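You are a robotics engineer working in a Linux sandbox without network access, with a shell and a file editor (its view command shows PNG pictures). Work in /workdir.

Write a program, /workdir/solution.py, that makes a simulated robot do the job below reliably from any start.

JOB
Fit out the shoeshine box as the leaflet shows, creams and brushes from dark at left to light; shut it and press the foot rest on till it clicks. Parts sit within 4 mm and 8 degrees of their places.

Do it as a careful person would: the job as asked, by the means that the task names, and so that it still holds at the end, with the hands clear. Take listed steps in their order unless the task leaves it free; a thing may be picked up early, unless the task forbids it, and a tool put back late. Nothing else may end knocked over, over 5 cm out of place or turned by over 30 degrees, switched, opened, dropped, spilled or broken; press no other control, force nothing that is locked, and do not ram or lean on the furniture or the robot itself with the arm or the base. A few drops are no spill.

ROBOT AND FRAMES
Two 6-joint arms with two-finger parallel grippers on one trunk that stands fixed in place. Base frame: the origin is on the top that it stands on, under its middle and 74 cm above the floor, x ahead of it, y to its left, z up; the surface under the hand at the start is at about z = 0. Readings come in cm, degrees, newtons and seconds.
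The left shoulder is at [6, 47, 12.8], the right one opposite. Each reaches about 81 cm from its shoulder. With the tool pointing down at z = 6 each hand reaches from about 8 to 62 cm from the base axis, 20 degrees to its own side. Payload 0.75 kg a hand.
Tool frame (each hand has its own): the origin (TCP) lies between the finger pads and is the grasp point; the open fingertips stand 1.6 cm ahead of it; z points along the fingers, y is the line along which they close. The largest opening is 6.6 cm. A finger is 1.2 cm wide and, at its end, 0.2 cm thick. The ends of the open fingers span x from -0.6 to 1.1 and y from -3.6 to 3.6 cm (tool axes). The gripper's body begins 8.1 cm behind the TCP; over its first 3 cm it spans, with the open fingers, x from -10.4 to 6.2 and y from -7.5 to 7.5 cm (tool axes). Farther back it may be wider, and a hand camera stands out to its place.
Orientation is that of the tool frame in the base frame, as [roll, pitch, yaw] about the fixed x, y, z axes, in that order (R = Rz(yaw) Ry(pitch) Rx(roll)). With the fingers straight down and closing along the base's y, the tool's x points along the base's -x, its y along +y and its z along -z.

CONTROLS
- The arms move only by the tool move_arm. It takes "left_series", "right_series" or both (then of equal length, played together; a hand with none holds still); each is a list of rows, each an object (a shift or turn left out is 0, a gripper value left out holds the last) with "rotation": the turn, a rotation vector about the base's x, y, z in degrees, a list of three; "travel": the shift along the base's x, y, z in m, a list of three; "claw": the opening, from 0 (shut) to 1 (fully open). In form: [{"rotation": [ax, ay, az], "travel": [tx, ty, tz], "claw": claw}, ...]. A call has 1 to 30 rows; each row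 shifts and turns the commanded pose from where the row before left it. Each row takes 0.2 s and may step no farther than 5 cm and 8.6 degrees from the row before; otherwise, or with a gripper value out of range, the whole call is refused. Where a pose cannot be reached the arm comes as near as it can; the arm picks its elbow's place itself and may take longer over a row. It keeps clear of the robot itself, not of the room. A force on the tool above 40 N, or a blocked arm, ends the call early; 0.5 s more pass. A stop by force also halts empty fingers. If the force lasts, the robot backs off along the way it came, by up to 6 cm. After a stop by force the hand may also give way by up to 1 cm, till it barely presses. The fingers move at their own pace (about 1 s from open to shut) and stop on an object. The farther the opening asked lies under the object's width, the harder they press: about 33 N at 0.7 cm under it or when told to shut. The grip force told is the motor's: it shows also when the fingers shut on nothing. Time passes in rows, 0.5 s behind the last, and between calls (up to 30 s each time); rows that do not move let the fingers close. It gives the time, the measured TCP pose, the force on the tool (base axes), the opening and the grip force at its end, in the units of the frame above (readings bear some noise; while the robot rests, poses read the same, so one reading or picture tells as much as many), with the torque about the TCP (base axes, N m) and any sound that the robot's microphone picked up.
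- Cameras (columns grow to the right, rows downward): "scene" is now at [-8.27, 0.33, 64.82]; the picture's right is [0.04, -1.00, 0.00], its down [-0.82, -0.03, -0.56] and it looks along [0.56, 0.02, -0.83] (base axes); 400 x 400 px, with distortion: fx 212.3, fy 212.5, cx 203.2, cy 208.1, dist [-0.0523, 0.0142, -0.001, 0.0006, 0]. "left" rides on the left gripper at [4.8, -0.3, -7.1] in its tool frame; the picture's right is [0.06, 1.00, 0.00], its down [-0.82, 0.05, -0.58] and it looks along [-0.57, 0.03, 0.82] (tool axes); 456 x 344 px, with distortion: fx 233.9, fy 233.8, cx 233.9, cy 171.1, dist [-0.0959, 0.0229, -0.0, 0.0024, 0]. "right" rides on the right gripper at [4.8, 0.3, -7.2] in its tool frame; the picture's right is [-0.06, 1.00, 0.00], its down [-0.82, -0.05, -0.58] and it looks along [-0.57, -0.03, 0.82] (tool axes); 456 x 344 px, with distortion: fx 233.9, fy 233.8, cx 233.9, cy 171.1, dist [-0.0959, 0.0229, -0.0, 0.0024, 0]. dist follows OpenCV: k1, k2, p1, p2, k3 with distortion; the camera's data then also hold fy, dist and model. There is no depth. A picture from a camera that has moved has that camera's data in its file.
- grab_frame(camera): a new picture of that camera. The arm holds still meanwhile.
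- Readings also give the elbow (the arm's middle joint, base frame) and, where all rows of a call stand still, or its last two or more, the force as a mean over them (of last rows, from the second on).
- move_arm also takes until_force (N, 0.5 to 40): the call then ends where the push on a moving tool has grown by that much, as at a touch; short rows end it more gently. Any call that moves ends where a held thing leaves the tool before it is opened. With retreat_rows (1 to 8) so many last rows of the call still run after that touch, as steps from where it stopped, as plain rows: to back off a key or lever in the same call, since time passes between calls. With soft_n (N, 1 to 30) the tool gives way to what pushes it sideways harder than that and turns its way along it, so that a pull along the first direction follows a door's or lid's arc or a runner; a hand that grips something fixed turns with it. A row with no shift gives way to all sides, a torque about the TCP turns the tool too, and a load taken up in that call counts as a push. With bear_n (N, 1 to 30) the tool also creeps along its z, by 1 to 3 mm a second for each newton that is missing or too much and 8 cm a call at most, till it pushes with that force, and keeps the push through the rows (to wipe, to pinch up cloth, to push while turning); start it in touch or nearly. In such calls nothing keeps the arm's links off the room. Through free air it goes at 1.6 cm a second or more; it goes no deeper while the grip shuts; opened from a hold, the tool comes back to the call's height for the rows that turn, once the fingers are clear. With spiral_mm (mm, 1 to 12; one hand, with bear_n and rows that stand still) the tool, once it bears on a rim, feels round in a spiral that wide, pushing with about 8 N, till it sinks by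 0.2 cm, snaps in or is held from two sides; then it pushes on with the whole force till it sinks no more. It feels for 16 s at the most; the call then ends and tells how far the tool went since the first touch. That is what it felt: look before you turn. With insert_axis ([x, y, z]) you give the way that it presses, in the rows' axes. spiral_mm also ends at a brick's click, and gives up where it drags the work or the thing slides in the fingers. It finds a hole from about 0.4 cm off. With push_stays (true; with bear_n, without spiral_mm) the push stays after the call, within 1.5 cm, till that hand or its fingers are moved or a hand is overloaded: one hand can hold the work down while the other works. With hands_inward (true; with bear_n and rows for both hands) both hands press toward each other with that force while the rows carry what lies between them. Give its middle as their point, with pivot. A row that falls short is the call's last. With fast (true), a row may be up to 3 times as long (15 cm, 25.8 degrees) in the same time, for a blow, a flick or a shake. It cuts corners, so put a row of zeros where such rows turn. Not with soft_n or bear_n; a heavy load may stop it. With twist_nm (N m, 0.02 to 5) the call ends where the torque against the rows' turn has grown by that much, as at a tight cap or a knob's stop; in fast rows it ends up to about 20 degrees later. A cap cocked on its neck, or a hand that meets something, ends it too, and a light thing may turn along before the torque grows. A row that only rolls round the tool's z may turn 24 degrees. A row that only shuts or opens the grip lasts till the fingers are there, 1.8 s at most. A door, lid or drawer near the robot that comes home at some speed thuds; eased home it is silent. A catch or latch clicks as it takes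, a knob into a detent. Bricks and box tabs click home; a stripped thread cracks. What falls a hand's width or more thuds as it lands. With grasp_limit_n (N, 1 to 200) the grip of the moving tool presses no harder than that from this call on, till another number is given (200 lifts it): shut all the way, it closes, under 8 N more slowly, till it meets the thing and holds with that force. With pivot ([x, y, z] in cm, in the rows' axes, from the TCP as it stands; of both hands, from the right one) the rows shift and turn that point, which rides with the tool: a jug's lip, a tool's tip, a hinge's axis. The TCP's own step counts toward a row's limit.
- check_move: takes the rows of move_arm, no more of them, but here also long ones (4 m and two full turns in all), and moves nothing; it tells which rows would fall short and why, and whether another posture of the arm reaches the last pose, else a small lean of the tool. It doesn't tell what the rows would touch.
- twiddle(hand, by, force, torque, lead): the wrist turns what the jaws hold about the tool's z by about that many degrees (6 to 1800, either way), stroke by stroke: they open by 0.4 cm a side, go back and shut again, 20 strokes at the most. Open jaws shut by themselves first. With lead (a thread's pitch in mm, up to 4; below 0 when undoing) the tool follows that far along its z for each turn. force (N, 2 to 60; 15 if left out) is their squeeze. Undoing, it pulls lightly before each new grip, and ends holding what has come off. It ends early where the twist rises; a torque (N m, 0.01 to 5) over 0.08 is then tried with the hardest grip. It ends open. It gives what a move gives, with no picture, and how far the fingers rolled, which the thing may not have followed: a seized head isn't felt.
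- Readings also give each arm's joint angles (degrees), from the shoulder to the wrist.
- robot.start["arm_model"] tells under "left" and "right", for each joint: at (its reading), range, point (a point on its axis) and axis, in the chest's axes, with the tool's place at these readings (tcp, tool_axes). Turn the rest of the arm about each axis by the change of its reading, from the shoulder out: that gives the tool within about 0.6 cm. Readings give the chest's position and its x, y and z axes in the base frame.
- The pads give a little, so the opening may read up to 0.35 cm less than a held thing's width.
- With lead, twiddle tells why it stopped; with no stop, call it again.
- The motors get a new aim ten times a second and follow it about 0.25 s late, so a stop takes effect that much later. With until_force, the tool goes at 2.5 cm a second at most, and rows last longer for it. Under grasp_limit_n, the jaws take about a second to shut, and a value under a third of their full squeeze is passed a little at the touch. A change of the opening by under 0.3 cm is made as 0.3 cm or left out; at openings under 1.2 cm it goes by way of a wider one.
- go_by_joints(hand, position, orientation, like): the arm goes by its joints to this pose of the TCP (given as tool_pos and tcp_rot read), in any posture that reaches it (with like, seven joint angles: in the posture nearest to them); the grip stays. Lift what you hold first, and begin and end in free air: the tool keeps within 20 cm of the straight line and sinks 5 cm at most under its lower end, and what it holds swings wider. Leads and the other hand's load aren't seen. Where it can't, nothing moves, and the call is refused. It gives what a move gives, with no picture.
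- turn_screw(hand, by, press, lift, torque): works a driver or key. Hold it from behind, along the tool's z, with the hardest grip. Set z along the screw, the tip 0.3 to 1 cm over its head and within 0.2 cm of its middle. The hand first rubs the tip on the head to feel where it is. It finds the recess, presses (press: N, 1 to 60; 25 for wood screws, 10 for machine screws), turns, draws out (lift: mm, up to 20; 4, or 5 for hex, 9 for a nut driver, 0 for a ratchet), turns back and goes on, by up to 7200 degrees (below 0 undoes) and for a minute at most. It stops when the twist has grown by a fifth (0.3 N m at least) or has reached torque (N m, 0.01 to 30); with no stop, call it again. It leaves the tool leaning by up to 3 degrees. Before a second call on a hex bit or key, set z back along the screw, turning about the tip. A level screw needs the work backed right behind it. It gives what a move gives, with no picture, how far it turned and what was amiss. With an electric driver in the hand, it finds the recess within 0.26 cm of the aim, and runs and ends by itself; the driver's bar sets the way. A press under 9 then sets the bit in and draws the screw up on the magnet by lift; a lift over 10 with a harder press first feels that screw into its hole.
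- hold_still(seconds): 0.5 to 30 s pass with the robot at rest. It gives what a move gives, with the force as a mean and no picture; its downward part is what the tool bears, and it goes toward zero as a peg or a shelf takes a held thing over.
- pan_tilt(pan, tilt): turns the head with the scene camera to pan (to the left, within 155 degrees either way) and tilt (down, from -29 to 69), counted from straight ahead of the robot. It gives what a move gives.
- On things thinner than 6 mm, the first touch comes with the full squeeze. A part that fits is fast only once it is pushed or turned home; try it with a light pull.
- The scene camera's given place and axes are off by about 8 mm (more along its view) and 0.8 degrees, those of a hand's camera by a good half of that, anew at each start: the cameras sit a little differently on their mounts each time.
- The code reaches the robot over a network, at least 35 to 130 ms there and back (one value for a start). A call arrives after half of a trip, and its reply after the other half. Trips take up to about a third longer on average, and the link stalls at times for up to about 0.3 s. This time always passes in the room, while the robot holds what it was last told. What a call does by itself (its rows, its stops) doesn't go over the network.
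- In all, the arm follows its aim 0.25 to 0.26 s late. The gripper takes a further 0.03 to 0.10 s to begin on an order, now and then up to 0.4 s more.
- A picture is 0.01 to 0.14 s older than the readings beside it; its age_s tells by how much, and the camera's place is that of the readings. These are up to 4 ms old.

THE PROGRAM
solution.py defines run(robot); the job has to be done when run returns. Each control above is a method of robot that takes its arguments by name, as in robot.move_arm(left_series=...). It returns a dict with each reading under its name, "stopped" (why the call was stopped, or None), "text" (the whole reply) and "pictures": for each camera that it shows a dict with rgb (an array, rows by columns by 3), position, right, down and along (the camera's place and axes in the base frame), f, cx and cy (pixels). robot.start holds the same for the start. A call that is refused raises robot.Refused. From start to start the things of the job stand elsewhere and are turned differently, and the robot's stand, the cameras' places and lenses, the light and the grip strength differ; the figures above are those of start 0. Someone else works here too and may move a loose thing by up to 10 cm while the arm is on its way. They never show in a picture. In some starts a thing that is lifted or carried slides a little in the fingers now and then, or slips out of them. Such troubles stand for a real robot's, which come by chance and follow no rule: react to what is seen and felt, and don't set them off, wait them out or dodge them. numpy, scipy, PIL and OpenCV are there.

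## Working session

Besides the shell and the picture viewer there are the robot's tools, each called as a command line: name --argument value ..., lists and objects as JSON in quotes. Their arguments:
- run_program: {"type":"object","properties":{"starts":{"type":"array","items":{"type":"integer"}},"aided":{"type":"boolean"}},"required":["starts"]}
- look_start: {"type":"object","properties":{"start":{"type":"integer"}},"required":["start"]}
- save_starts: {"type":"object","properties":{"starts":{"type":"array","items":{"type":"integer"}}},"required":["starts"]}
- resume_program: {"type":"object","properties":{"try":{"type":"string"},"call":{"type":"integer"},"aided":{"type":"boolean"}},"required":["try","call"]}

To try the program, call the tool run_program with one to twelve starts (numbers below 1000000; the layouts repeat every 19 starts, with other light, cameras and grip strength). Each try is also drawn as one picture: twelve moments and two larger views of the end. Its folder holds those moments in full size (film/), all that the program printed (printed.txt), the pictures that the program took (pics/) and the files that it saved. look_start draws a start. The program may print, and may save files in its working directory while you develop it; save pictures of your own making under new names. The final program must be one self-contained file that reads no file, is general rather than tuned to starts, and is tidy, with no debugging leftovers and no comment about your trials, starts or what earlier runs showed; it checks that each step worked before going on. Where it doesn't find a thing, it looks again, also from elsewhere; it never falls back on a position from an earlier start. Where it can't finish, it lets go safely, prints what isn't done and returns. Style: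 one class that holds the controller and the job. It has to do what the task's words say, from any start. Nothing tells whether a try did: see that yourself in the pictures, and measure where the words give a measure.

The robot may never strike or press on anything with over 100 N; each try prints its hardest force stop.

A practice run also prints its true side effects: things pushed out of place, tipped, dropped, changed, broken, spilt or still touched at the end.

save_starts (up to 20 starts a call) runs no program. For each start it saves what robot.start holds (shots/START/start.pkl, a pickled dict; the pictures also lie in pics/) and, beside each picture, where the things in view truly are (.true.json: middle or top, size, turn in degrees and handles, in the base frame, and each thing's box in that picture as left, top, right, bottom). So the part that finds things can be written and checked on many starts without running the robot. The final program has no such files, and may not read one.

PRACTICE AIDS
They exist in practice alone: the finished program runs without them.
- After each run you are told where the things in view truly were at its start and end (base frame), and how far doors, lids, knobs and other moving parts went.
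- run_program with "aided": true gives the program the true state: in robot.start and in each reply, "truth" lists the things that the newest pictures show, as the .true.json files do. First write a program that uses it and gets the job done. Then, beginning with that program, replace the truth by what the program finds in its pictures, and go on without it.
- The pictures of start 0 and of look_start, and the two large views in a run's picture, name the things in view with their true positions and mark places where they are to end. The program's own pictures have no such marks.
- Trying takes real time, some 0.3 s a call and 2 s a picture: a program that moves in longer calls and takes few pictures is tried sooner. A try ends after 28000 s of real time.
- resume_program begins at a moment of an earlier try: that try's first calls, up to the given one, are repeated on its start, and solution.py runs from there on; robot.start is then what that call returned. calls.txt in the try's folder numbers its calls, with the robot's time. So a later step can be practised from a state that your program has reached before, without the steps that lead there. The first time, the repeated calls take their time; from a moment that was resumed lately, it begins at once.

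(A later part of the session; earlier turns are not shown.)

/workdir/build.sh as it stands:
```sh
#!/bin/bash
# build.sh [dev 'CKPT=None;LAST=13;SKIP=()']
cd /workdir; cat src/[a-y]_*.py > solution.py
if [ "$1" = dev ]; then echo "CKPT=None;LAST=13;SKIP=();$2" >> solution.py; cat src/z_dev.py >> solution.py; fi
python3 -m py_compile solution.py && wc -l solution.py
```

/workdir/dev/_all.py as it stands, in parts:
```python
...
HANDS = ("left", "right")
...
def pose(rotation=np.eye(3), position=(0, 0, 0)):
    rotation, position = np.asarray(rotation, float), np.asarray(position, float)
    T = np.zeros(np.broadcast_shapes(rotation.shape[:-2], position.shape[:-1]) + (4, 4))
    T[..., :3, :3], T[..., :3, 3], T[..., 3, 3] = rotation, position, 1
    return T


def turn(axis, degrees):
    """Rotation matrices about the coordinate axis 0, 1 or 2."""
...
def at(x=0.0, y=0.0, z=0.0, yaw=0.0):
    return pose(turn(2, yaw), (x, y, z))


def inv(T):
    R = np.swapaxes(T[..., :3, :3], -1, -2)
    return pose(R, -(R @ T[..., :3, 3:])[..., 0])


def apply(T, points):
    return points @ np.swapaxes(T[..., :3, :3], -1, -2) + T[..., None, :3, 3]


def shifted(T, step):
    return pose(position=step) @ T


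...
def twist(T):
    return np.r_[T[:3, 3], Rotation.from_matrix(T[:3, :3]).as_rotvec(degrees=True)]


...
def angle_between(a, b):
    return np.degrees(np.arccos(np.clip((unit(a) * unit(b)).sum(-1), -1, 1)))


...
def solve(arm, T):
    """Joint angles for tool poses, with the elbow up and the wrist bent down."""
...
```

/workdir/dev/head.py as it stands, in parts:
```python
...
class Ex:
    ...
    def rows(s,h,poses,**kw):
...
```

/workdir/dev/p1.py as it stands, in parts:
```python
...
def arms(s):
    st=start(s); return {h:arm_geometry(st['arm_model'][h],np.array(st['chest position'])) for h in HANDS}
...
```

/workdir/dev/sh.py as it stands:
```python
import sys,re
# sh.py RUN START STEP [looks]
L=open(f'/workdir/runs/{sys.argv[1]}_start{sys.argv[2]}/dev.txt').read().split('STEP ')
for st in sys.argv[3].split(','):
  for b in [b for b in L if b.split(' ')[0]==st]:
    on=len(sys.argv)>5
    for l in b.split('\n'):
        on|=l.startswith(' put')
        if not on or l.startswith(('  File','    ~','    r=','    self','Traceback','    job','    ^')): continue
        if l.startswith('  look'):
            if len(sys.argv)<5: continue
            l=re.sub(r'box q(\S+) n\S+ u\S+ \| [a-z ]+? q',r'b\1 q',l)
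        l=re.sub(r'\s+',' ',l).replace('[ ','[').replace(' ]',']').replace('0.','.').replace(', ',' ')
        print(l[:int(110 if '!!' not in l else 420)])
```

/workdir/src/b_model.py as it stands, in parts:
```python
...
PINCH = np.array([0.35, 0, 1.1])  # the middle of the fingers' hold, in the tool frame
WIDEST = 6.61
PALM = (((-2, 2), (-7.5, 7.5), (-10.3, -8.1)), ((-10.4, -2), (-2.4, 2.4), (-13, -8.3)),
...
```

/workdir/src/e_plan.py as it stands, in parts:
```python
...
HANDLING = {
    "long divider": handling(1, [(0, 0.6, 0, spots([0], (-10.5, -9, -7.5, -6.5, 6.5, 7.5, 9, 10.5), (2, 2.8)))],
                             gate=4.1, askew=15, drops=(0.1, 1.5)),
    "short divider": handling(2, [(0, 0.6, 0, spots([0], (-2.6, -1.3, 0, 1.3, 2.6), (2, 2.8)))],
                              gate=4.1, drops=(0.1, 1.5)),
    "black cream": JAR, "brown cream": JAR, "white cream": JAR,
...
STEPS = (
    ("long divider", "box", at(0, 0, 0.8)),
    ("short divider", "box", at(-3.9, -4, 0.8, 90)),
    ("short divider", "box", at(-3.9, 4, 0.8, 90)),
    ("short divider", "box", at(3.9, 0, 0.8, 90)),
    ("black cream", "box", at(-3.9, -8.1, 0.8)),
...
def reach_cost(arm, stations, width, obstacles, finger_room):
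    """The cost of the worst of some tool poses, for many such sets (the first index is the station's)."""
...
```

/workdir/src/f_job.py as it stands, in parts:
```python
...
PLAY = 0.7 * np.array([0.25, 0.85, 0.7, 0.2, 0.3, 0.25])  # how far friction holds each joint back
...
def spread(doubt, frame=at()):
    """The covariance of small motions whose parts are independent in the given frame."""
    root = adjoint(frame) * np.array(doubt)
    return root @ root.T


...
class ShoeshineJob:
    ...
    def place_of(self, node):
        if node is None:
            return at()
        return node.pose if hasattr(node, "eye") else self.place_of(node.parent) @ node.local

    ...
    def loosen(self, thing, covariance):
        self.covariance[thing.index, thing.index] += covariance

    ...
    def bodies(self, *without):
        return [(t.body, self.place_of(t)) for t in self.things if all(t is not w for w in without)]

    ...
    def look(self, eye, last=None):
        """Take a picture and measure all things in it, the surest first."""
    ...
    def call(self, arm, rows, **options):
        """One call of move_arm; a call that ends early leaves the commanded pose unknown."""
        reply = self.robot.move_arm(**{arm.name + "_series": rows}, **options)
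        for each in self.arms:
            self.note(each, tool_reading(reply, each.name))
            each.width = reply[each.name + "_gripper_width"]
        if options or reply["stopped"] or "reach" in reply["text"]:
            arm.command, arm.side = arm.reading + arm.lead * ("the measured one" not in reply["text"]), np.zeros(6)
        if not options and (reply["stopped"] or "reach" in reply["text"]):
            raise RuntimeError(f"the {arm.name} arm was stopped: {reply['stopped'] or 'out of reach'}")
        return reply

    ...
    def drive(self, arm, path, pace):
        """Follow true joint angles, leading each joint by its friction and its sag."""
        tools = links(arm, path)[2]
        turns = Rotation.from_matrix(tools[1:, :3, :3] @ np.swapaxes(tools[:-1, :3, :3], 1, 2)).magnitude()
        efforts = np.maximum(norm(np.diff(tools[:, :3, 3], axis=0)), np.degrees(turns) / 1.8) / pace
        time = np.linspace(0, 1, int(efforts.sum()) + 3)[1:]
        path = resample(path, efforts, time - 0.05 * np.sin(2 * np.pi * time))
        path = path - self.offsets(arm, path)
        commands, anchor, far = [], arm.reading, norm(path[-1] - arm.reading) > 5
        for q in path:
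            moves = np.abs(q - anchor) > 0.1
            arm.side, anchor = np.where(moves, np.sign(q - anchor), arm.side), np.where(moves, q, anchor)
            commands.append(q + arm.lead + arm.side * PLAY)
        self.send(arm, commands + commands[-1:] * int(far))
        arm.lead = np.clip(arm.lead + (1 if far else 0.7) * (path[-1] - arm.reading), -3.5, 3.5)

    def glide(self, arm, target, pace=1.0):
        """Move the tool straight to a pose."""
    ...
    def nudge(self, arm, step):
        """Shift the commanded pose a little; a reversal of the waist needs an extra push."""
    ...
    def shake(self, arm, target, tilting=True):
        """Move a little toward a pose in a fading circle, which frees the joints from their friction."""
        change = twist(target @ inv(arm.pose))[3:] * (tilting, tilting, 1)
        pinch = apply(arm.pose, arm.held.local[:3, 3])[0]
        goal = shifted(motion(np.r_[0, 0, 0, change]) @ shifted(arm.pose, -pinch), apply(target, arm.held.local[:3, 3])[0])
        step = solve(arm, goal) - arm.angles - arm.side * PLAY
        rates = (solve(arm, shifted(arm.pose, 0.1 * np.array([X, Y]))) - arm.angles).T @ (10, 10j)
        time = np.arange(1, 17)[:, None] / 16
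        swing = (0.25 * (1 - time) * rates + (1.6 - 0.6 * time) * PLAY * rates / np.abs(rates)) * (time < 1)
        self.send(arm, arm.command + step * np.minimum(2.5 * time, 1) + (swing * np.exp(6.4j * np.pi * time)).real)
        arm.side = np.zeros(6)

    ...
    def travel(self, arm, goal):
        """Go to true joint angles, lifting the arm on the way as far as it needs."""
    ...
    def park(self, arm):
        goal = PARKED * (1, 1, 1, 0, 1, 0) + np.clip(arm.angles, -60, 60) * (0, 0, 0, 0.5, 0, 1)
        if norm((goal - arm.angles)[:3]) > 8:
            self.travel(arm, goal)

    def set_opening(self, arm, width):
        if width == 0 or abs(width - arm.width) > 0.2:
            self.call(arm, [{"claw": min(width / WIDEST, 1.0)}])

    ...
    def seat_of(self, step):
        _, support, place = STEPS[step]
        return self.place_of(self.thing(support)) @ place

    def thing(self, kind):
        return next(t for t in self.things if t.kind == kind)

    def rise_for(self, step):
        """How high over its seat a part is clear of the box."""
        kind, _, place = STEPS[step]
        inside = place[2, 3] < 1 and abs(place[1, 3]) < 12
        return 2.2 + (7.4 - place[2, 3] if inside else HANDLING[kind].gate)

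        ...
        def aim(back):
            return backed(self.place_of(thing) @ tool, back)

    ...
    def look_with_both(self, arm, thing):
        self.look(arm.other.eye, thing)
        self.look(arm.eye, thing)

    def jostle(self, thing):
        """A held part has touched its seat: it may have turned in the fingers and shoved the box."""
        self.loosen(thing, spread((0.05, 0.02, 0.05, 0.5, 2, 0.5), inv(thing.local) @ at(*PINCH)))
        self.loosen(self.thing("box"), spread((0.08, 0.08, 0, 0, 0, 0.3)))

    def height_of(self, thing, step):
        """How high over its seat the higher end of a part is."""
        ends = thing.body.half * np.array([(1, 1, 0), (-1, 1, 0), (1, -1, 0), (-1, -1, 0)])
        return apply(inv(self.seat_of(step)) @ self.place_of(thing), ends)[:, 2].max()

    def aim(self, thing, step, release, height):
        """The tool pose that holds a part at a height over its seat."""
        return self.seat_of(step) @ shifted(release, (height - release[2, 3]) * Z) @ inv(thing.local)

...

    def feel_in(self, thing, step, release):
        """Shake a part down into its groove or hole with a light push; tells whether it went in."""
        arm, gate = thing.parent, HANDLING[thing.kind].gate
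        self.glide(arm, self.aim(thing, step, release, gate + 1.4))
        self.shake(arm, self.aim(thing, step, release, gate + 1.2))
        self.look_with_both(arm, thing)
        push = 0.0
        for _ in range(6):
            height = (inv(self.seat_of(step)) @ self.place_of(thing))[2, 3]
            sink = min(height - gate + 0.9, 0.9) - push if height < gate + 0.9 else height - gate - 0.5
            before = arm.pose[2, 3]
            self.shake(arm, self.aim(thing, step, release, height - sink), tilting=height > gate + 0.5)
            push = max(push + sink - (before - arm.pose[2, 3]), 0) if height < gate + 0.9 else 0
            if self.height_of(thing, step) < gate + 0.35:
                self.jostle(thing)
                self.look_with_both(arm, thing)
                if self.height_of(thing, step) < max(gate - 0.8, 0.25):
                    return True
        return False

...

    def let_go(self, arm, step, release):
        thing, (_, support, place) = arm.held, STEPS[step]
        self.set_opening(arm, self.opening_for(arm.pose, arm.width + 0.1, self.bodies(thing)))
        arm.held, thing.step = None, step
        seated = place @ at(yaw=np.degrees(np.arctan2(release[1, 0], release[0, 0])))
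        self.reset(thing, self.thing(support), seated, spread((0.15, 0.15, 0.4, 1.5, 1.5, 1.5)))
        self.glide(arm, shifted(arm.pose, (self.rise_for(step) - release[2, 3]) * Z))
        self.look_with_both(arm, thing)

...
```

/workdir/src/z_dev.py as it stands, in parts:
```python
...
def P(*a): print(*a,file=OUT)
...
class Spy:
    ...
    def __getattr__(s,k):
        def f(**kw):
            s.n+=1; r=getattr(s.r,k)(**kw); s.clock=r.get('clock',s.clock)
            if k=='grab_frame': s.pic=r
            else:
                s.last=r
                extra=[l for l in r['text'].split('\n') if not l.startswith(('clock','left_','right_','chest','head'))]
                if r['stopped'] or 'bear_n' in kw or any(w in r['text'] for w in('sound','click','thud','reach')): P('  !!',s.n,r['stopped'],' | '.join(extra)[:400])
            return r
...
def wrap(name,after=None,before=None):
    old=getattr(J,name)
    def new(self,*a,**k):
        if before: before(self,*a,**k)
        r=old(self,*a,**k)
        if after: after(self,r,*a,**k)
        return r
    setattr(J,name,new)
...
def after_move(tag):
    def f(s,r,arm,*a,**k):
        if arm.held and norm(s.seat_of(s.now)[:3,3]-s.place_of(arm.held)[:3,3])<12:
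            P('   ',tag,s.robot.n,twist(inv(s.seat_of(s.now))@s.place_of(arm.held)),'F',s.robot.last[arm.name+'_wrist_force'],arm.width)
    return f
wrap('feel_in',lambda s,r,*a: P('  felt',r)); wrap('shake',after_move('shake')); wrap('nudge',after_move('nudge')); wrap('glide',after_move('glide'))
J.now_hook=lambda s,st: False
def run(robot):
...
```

```bash
cd /workdir && sed -i "s/.replace('0.','.')//; s/^        print(l\[/        l=re.sub(r'(?<![0-9])0\\\\.(?=[0-9])','.',l); print(l[/" dev/sh.py && for s in 0 1 3; do echo S$s; grep -E 'STEP|felt|!!|Error' runs/014_start$s/dev.txt | cut -c1-200 | awk '{printf "%s; ", $0} END {print ""}' | sed 's/  */ /g'; done; python3 dev/sh.py 014 0 9,10 ; python3 dev/sh.py 014 1 9
```

```text
S0
STEP 0 long divider call 15 clock 28.3 cpu 2; felt True; STEP 1 short divider call 72 clock 116.6 cpu 6; felt True; STEP 2 short divider call 154 clock 256.0 cpu 11; felt True; STEP 3 short divider call 188 clock 310.9 cpu 14; felt True; STEP 4 black cream call 243 clock 416.5 cpu 17; STEP 5 brown cream call 316 clock 550.4 cpu 26; STEP 6 white cream call 342 clock 594.6 cpu 29; STEP 7 black brush call 370 clock 643.4 cpu 32; STEP 8 cream brush call 413 clock 711.6 cpu 36; STEP 9 lid call 440 clock 754.0 cpu 39; felt True; STEP 10 foot rest call 482 clock 832.3 cpu 42; felt True; !! 552 None left joints allow a turn about the tool's z of: [110.0, -240.0]; !! 555 None left hand out of reach, approached as far as the arm can: row 1 (row 1: the arm can't take that pose from this posture; short by 0.0 cm and 4.0 degrees) | left joints allow a turn about ; raise RuntimeError(f"the {arm.name} arm was stopped: {reply['stopped'] or 'out of reach'}"); RuntimeError: the left arm was stopped: out of reach; 
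S1
STEP 0 long divider call 15 clock 27.1 cpu 2; felt False; felt False; felt True; STEP 1 short divider call 116 clock 173.3 cpu 9; felt True; STEP 2 short divider call 191 clock 298.0 cpu 14; felt True; STEP 3 short divider call 233 clock 366.0 cpu 18; felt False; felt False; felt True; STEP 4 black cream call 330 clock 513.3 cpu 26; STEP 5 brown cream call 402 clock 645.9 cpu 34; STEP 6 white cream call 427 clock 684.5 cpu 37; STEP 7 black brush call 455 clock 730.0 cpu 40; STEP 8 cream brush call 500 clock 794.0 cpu 44; STEP 9 lid call 529 clock 834.9 cpu 47; felt True; STEP 10 foot rest call 563 clock 900.1 cpu 50; felt False; felt False; felt False; raise RuntimeError(f"the {arm.name} arm cannot move straight there"); RuntimeError: the left arm cannot move straight there; 
S3
STEP 0 long divider call 15 clock 27.8 cpu 2; felt False; felt False; felt True; STEP 1 short divider call 108 clock 166.1 cpu 8; felt False; felt True; STEP 2 short divider call 209 clock 330.4 cpu 14; felt False; felt True; STEP 3 short divider call 274 clock 437.4 cpu 20; raise RuntimeError(f"the {arm.name} arm cannot move straight there"); RuntimeError: the right arm cannot move straight there; 
 put right [0. 0. 0. 0. 0. 180.] p[46.9 -1.2 11.3] z[0. .5 -.87] cam[-0. .9 .5] [41. 42. 53. 24. 66. 125.]
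 glide 459 [.02 -.31 1.22 .61 .85 179.81] F [-1.4 .3 -2.6] 3.97
 shake 460 [.12 -.15 1.4 .22 .37 179.77] F [-2.9 -2.6 -4.5] 3.97
 shake 463 [-.1 .08 1.55 -.04 .02 -179.74] F [-5.0 -4.2 -4.6] 3.97
 shake 464 [-.14 -.01 .72 .18 .15 179.98] F [-3.0 -2.8 -4.5] 3.97
 shake 467 [.03 .17 .62 -.47 -.74 179.97] F [-5.0 -4.9 -5.0] 3.97
 shake 470 [-.05 .03 .08 -.09 -2.11 179.85] F [1.5 .8 -3.5] 3.97
 shake 473 [-.02 .03 .16 -.23 -1.95 179.94] F [-1.2 -.5 -3.4] 3.97
 shake 476 [-.03 .02 -.17 .06 -.58 179.8] F [-1.2 -1.2 -3.5] 3.97
 felt True

 put left [0. 0. .3 0. 0. 0.] p[47. -1.5 14.8] z[-0. -.67 -.75] cam[-0. .7 -.7] [-41. 41. 53. -35. 61. 59.]
 glide 530 [.01 -.08 2.43 .05 .23 .13] F [-7.0 5.7 -4.2] 5.1
 shake 531 [-.22 .13 2.29 .25 .09 .12] F [1.8 -1.9 -.6] 5.1
 shake 534 [-.07 .01 1.21 -.11 -.27 .24] F [2.6 -3.0 -1.4] 5.1
 shake 537 [.01 .03 .28 1.27 -.26 -.12] F [2.9 -2.8 -1.7] 5.1
 shake 540 [.04 -.01 .27 1.14 -.29 -.02] F [-1.7 -.2 -3.7] 5.1
 shake 543 [.01 .05 .19 1.24 -.24 .05] F [3.7 -3.4 -.7] 5.1
 shake 546 [.01 .06 .19 .89 -.37 -.3] F [-1.2 .1 -2.6] 5.1
 shake 549 [.04 .08 .13 .51 -.3 -.11] F [-2.9 1.4 -2.3] 5.1
 felt True
 !! 552 None left joints allow a turn about the tool's z of: [110.0 -240.0]
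 !! 555 None left hand out of reach approached as far as the arm can: row 1 (row 1: the arm can't take that pose from this posture; short by .0 cm and 4.0 degrees) | left joints allow a turn about the tool's z of: [110.0 -230.0]
 return self.put_in(thing step release[0])
 ~~~~~~~~~~~^^^^^^^^^^^^^^^^^^^^^^^^^
 raise RuntimeError(f"the {arm.name} arm was stopped: {reply['stopped'] or 'out of reach'}")
RuntimeError: the left arm was stopped: out of reach

 put right [0. 0. 0. 0. 0. 180.] p[46.4 -.3 11.4] z[.01 .49 -.87] cam[-0. .9 .5] [43. 43. 51. 23. 67. 127.]
 glide 549 [-.24 -.1 1.08 -1.04 -1.63 -179.68] F [5.5 6.0 -2.8] 3.97
 shake 550 [-.02 -.15 1.47 .35 .22 179.97] F [-3.1 -3.3 -4.1] 3.97
 shake 553 [.13 -.16 1.16 -.35 -0. 179.7] F [-2.9 -2.0 -4.0] 3.97
 shake 554 [-.13 .02 .46 -.06 .32 -179.84] F [-4.8 -4.4 -4.2] 3.97
 shake 557 [-.09 .03 -.11 -.1 -1.07 179.94] F [-5.2 -3.5 -6.0] 3.97
 felt True
```

View /workdir/runs/014_start0/film.png

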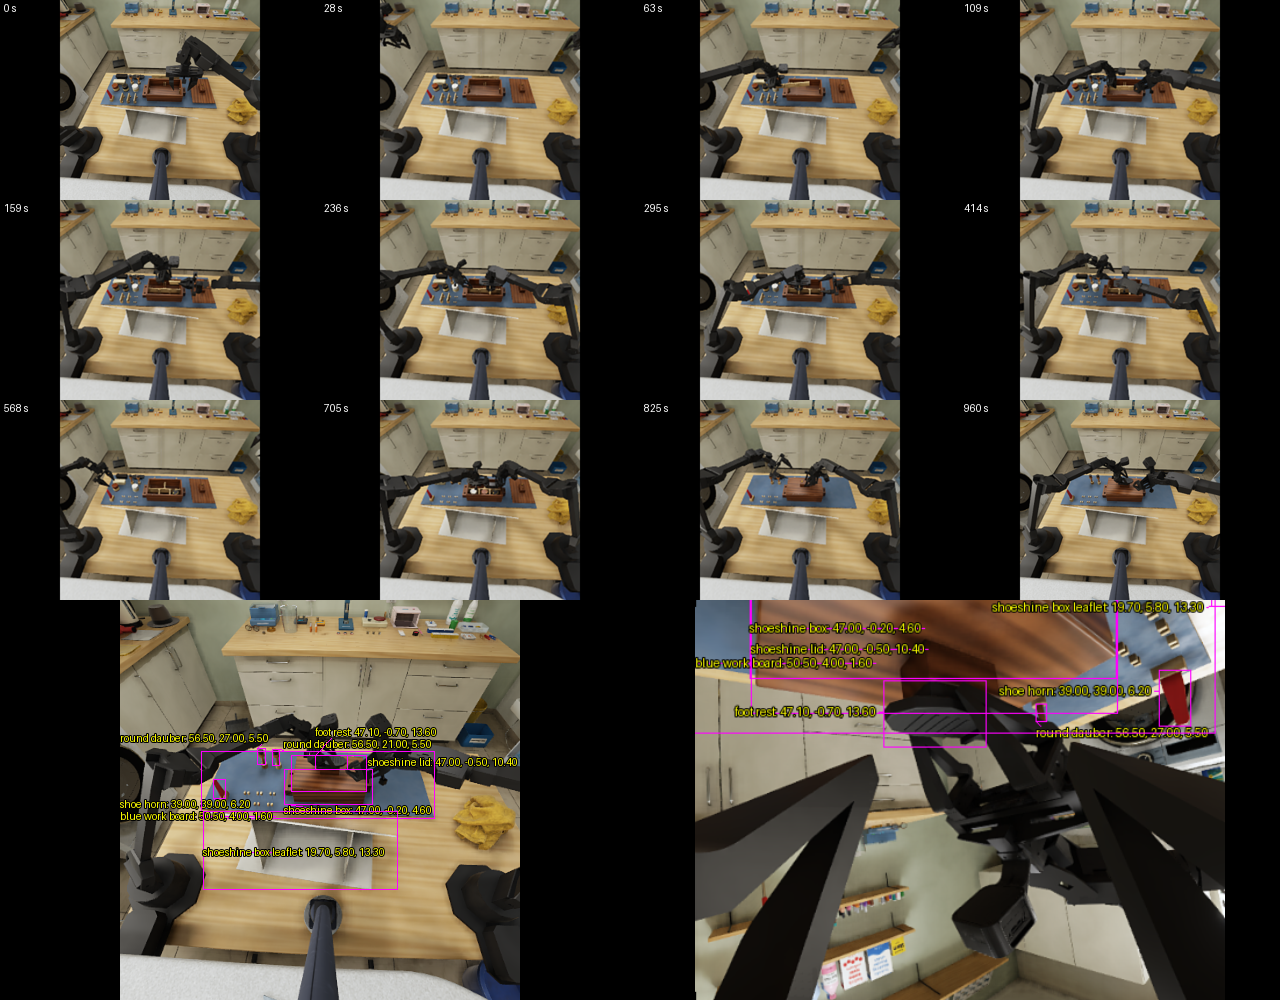

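```bash
cd /workdir && python3 dev/sh.py 014 2 0 l | tail -22 | head -17; python3 dev/sh.py 014 3 3 l a | grep -v '^ look .*| None'| tail -22; python3 dev/sh.py 014 1 10 | head -32
```

```text
 look 48 left b.66 q.70 n37 u0 | [-0. .08 5.02 .2 -.35 -.29]
 shake 49 [.23 .01 4.68 -.03 -.2 .13] F [.3 -.4 -.3] .48
 shake 50 [.1 .01 3.89 -.23 -.11 -.03] F [2.4 -2.0 .5] .48
 look 51 right b.65 q.65 n188 u0 | [.09 -.02 3.87 -.02 -.18 .18]
 look 52 left b.59 q.72 n38 u1 | [.05 0. 3.93 -.13 -.16 .14]
 shake 53 [-.05 .13 3.29 -.01 -.02 .23] F [-2.3 1.7 .1] .48
 look 54 right b.66 q.66 n184 u0 | [-.03 .06 3.26 .23 .2 .22]
 look 55 left b.60 q.73 n39 u0 | [-.07 .09 3.34 .11 .25 .17]
 shake 56 [.1 .05 2.96 .43 .52 .05] F [-.6 1.9 .5] .48
 look 57 right b.67 q.65 n181 u0 | [.1 .02 2.94 .51 .55 .3]
 look 58 left b.60 q.69 n39 u1 | [.02 .02 3. .27 .64 .16]
 felt True
 nudge 59 [.14 -.07 1.98 -.16 .11 0.] F [-3.8 4.1 9.1] .48
 nudge 60 [.14 -.11 2.02 -.95 -.17 -.11] F [-11.0 13.0 22.8] .48
 nudge 61 [.19 -.53 1.44 -2.24 -1.02 -.02] F [-11.6 10.5 24.6] .49
 nudge 62 [.14 -.73 1.06 -2.83 -1.38 -.19] F [-8.7 8.5 25.8] .49
 !! 63 None left hand out of reach approached as far as the arm can: row 1 (row 1: the arm can't take that pose from this posture; short by .0 cm and 3.0 degrees) | left joints allow a turn about the tool's z of: [110.0 -230.0]
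 look 277 left b.71 q.77 n34 u0 | [39.47 31.09 .89 -.01 -.04 89.44]
 look 279 left b.74 q.66 n42 u0 | [39.52 31.09 .89 -.05 -.08 89.31]
 holds 284 left width .48 miss [.03 .14 -.08 .3 .41 .18]
 look 286 left b.64 q.73 n16 u1 | [39.3 31.09 4.24 .21 .16 91.05]
 way 2.48 p[0. 1.7 3.8] z[-.01 -.65 -.76] cam[0. .8 -.7] -> p[-0. -2.2 3.6] z[0. .5 -.87] cam[-0. .9 .5] at [4
 look 288 left b.67 q.64 n13 u0 | [40.91 8.19 13.76 4.1 -7.53 6.35]
 look 292 right b.68 q.77 n14 u0 | [40.84 8.19 13.73 3.98 -7.54 6.32]
 look 294 right b.66 q.61 n20 u2 | [40.92 7.93 13.67 4.03 -7.53 6.24]
 holds 298 right width .48 miss [.07 .06 -.09 -.13 .02 .38]
 look 300 left b.68 q.76 n21 u1 | [41.04 7.98 13.63 3.3 -7.71 5.78]
 put right [0. 0. 1.5 0. 0. 180.] p[48.1 -.3 6.7] z[.51 0. -.86] cam[.9 0. .5] [56. 50. 47. -27. 67. -118.]
 look 306 left b.62 q.71 n43 u1 | [.2 .48 8.18 -3.29 6.07 -178.64]
 look 307 right b.53 q.67 n23 u1 | [.31 .5 8.21 -2.95 5.33 -178.02]
 return self.put_in(thing step release[0])
 ~~~~~~~~~~~^^^^^^^^^^^^^^^^^^^^^^^^^
 if not any(self.feel_in(thing step release) for _ in range(4)):
 ~~~^^^^^^^^^^^^^^^^^^^^^^^^^^^^^^^^^^^^^^^^^^^^^^^^^^^^^^
 if not any(self.feel_in(thing step release) for _ in range(4)):
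 ~~~~~~~~~~~~^^^^^^^^^^^^^^^^^^^^^^
 raise RuntimeError(f"the {arm.name} arm cannot move straight there")
RuntimeError: the right arm cannot move straight there

 put left [0. 0. .3 0. 0. 0.] p[46.3 -.6 15.] z[-.01 -.66 -.75] cam[0. .7 -.7] [-40. 38. 57. -36. 61. 61.]
 glide 611 [-.33 -.08 2.5 .44 .44 -.07] F [3.6 -2.7 -1.2] 5.09
 shake 612 [.29 -.05 1.99 -.51 -.28 -0.] F [-2.1 1.1 -1.7] 5.09
 shake 615 [-.05 -.15 1.3 -.1 .06 .12] F [2.0 -1.0 -1.4] 5.09
 shake 618 [-.11 -.07 .98 .68 .3 .08] F [-.9 2.1 -1.5] 5.09
 shake 621 [.06 -.1 .22 -.48 .46 .14] F [2.9 -2.9 -1.6] 5.09
 shake 624 [.02 -.05 .35 1.45 .66 .08] F [1.5 -5.5 -3.3] 5.09
 shake 627 [.06 .02 .27 3.04 .65 .09] F [1.5 -4.6 -3.7] 5.09
 shake 630 [.07 .03 .33 2.85 .6 -.37] F [5.9 -7.6 -1.4] 5.09
 felt False
 glide 633 [.21 -.13 2.2 -.02 -.14 .24] F [-6.5 5.3 -3.7] 5.09
 shake 634 [-.03 .05 2.06 -.33 -.23 .17] F [-2.6 2.2 -2.2] 5.09
 shake 637 [.03 -.07 1.03 -.49 -.2 .06] F [.3 -1.3 -4.6] 5.09
 shake 640 [.06 0. .79 4.7 .49 -.35] F [-1.8 .6 -3.1] 5.06
 shake 643 [.03 .09 .54 6.19 .53 .22] F [3.8 -4.2 -1.0] 5.06
 shake 646 [.08 -.07 .84 6.35 .78 -.33] F [2.0 -3.3 -3.5] 5.06
 shake 647 [.07 -.09 .84 6.06 .66 -.01] F [.3 -1.0 -3.4] 5.06
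 shake 648 [.04 -.02 .73 5.96 .35 -0.] F [1.9 -3.2 .1] 5.06
 felt False
 glide 651 [.01 .01 2.26 -.36 -.38 .43] F [-2.6 3.8 -4.1] 5.06
 shake 652 [.08 .15 2.32 .28 .14 -.15] F [-4.8 4.3 -4.2] 5.06
 shake 655 [-.13 -.11 1.19 -.11 .1 .4] F [1.4 -.6 -1.6] 5.06
 shake 658 [.01 -.06 .32 .88 .27 -.2] F [4.0 -3.9 -2.2] 5.06
 shake 661 [.03 -.06 .56 3.04 .42 -.15] F [3.5 -4.9 -.5] 5.06
 shake 664 [.06 -.08 .68 5.06 .5 -.07] F [-3.0 .1 -6.9] 5.06
 shake 667 [.05 .05 .61 9.03 .8 -.32] F [6.8 -7.5 -.2] 5.06
 shake 668 [.04 .02 .61 8.93 .73 -.24] F [6.4 -8.5 3.1] 5.06
 felt False
 return self.put_in(thing step release[0])
 ~~~~~~~~~~~^^^^^^^^^^^^^^^^^^^^^^^^^
 if not any(self.feel_in(thing step release) for _ in range(4)):
 ~~~^^^^^^^^^^^^^^^^^^^^^^^^^^^^^^^^^^^^^^^^^^^^^^^^^^^^^^
```

```bash
cd /workdir
python3 - <<'E'
s=open('src/f_job.py').read()
a=s.index("    def feel_in(self"); b=s.index("    def let_go(self")
s=s[:a]+'''    def feel_in(self, thing, step, release, mode):
        """Work a part down into its groove or hole with a light push; tells whether it went in."""
        arm, gate = thing.parent, HANDLING[thing.kind].gate

        def through():
            self.jostle(thing)
            self.look_with_both(arm, thing)
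            return self.height_of(thing, step) < max(gate - 0.65, 0.25)

        self.glide(arm, self.aim(thing, step, release, gate + 1.7))
        self.look_with_both(arm, thing)
        self.glide(arm, self.aim(thing, step, release, gate + 1.1))
        self.nudge(arm, (self.aim(thing, step, release, gate + 0.6) - arm.pose)[:3, 3] * 0.7)
        if mode == 0:
            self.spiral(arm)
            return through()
        push = 0.0
        for _ in range(6):
            before = (inv(self.seat_of(step)) @ self.place_of(thing))[2, 3]
            sink = 1.1 - push
            self.shake(arm, self.aim(thing, step, release, before - sink), tilting=False)
            push = max(1.1 - before + (inv(self.seat_of(step)) @ self.place_of(thing))[2, 3], 0)
            if self.height_of(thing, step) < gate + 0.35 and through():
                return True
        return False

    def spiral(self, arm):
        self.call(arm, [{}] * 2, bear_n=5, spiral_mm=3, insert_axis=[0, 0, -1])

    def lower(self, thing, step, release):
        arm, rules, drop = thing.parent, HANDLING[thing.kind], release[2, 3]
        if rules.gate:
            for mode in (1, 0, 0, 1, 0):
                done = self.feel_in(thing, step, release, mode)
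            if not done and not any(self.feel_in(thing, step, release, k % 2) for k in range(4)):
                raise RuntimeError(f"the {thing.kind} does not go in")
        else:
            self.glide(arm, self.aim(thing, step, release, drop + 4))
            self.look_with_both(arm, thing)
            self.glide(arm, self.aim(thing, step, release, drop + 1.3))
            self.look_with_both(arm, thing)
            for _ in range(4):
                error = (self.aim(thing, step, release, drop) - arm.pose)[:3, 3]
                if error[2] < -0.2:
                    self.nudge(arm, error * (0.7, 0.7, 0.9))
        self.let_go(arm, step, release)
        if thing.kind == "foot rest":
            self.park(arm)
            self.press(thing, (0, 0, 2.1), 28)

    def press(self, thing, spot, force):
        """Push straight down on a spot of a thing with shut fingertips; tells whether it clicked."""
        leans = turn(2, np.arange(0, 360, 20))[:, None] @ turn(1, 180 - np.arange(0, 50, 7))
        leans = (leans.reshape(-1, 1, 3, 3) @ turn(2, np.arange(0, 360, 30))).reshape(-1, 3, 3)
        tools = pose(leans, apply(self.place_of(thing), np.array(spot))[0]) @ at(*-TIP)
        costs = np.array([reach_cost(arm, [shifted(tools, h * Z) for h in (-2, 0, 3)], 0, self.bodies(thing)[:3], (0.1, 1))
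                          for arm in self.arms]) + 0.05 * angle_between(leans[:, :, 2], -Z)
        side, k = np.unravel_index(costs.argmin(), costs.shape)
        arm, tool = self.arms[side], inv(self.place_of(thing)) @ tools[k]
        self.park(arm.other)
        self.travel(arm, solve(arm, shifted(self.place_of(thing) @ tool, 3 * Z)))
        self.look(arm.eye, thing)
        self.set_opening(arm, 0)
        for height in (1.5, 0.5):
            self.glide(arm, shifted(self.place_of(thing) @ tool, height * Z))
        reply = self.call(arm, [{}] * 25, bear_n=force, insert_axis=[0, 0, -1])
        self.glide(arm, shifted(arm.pose, 4 * Z))
        self.set_opening(arm, WIDEST)
        self.loosen(thing, spread((0.05, 0.05, 0.3, 1, 1, 0.5)))
        self.look(arm.eye, thing)
        return "click" in reply["text"]

'''+s[b:]
s=s.replace('''        if not options and (reply["stopped"] or "reach" in reply["text"]):''','''        if "travel" in rows[0] and (reply["stopped"] or "reach" in reply["text"]):''')
s=s.replace("swing = (0.25 * (1 - time)","swing = (0.15 * (1 - time)")
s=s.replace("step = solve(arm, goal) - arm.angles - arm.side * PLAY","goal[:2, 3] = 0.7 * goal[:2, 3] + 0.3 * arm.pose[:2, 3]\n        step = solve(arm, goal) - arm.angles - arm.side * PLAY")
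s=s.replace("-3.5, 3.5)","-6, 6)")
open('src/f_job.py','w').write(s)
p=open('src/b_model.py').read()
p=p.replace("WIDEST = 6.61","TIP = np.array([0.39, 0, 1.6])\nWIDEST = 6.61")
open('src/b_model.py','w').write(p)
d=open('src/z_dev.py').read()
d=d.replace("lambda s,r,*a: P('  felt',r))","lambda s,r,*a: P('  felt',r,'mode',a[-1],'h %.2f'%s.height_of(*a[:2]),'box',twist(s.place_of(s.thing('box')))[[0,1,5]])); wrap('spiral',after_move('spiral'))")
d=d.replace("J.now_hook=lambda s,st: False","J.now_hook=lambda s,st: (st>3) if int(os.getcwd().split('start')[-1])%2==0 else st<9")
d=d.replace("extra=[l for l in r['text'].split('\\n') if not l.startswith(('clock','left_','right_','chest','head'))]","extra=[l for l in r['text'].split('\\n') if not l.startswith(('clock','left_','right_','chest','head')) and 'joints allow' not in l]+[str([r[h+'_wrist_force'] for h in HANDS])]")
open('src/z_dev.py','w').write(d)
E
./build.sh dev 'LAST=13'; cd dev; sed -i 's/^LAST=13/LAST=13; J.now_hook=lambda s,st: False; J.feel_in=lambda s,*a: True/' dry.py; python3 dry.py 1 | cut -c1-170 | tail -12
```

```text
1493 solution.py
    self.glide(arm, shifted(arm.pose, (self.rise_for(step) - release[2, 3]) * Z))
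    ~~~~~~~~~~^^^^^^^^^^^^^^^^^^^^^^^^^^^^^^^^^^^^^^^^^^^^^^^^^^^^^^^^^^^^^^^^^^^
  File "/workdir/solution.py", line 1446, in new
    r=old(self,*a,**k)
  File "/workdir/solution.py", line 1054, in glide
    raise RuntimeError(f"the {arm.name} arm cannot move straight there")
RuntimeError: the right arm cannot move straight there
  r=old(self,*a,**k)
  File "/workdir/solution.py", line 1054, in glide
    raise RuntimeError(f"the {arm.name} arm cannot move straight there")
RuntimeError: the right arm cannot move straight there
```

```bash
cd /workdir && python3 - <<'E'
s=open('src/f_job.py').read()
s=s.replace('''        thing, (_, support, place) = arm.held, STEPS[step]
''','''        thing, (_, support, place) = arm.held, STEPS[step]
        clear = self.aim(thing, step, release, self.rise_for(step))
''')
s=s.replace("self.glide(arm, shifted(arm.pose, (self.rise_for(step) - release[2, 3]) * Z))","self.glide(arm, shifted(arm.pose, (clear - arm.pose)[2, 3] * Z))")
open('src/f_job.py','w').write(s)
E
./build.sh dev 'LAST=13'; cd dev; python3 dry.py 1 | cut -c1-170 | tail -5
```

```text
1494 solution.py
 put left [0.  0.  0.1 0.  0.  0. ] p[50.2 15.4  8.9] z[-0.   -0.98 -0.17] cam[-0.   0.2 -1. ] [-15.  39.  93. -93.  72. 131.]
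STEP 13 shoe horn call 293 clock 681 cpu 23
 plan left 3.90 p[39.9 39.   5.2] z[-0.5   0.   -0.87] cam[-0.9  0.   0.5] [-10.  26.  94.  -5.  90.  -9.]
 way 1.34 p[ 0.9 -0.   4.3] z[-0.5  -0.   -0.87] cam[-0.9  0.   0.5] -> p[-0.9  0.   9.9] z[ 0.94  0.   -0.34] cam[-0.3  0.  -0.9] at [ 44.   7.  16. -16. -16.  84.]
 put right [0.  0.  0.1 0.  0.  0. ] p[ 46.1 -15.4  11.4] z[ 0.94  0.   -0.34] cam[-0.3  0.  -0.9] [ 56.  21. 112. -98.  52. 130.]
```

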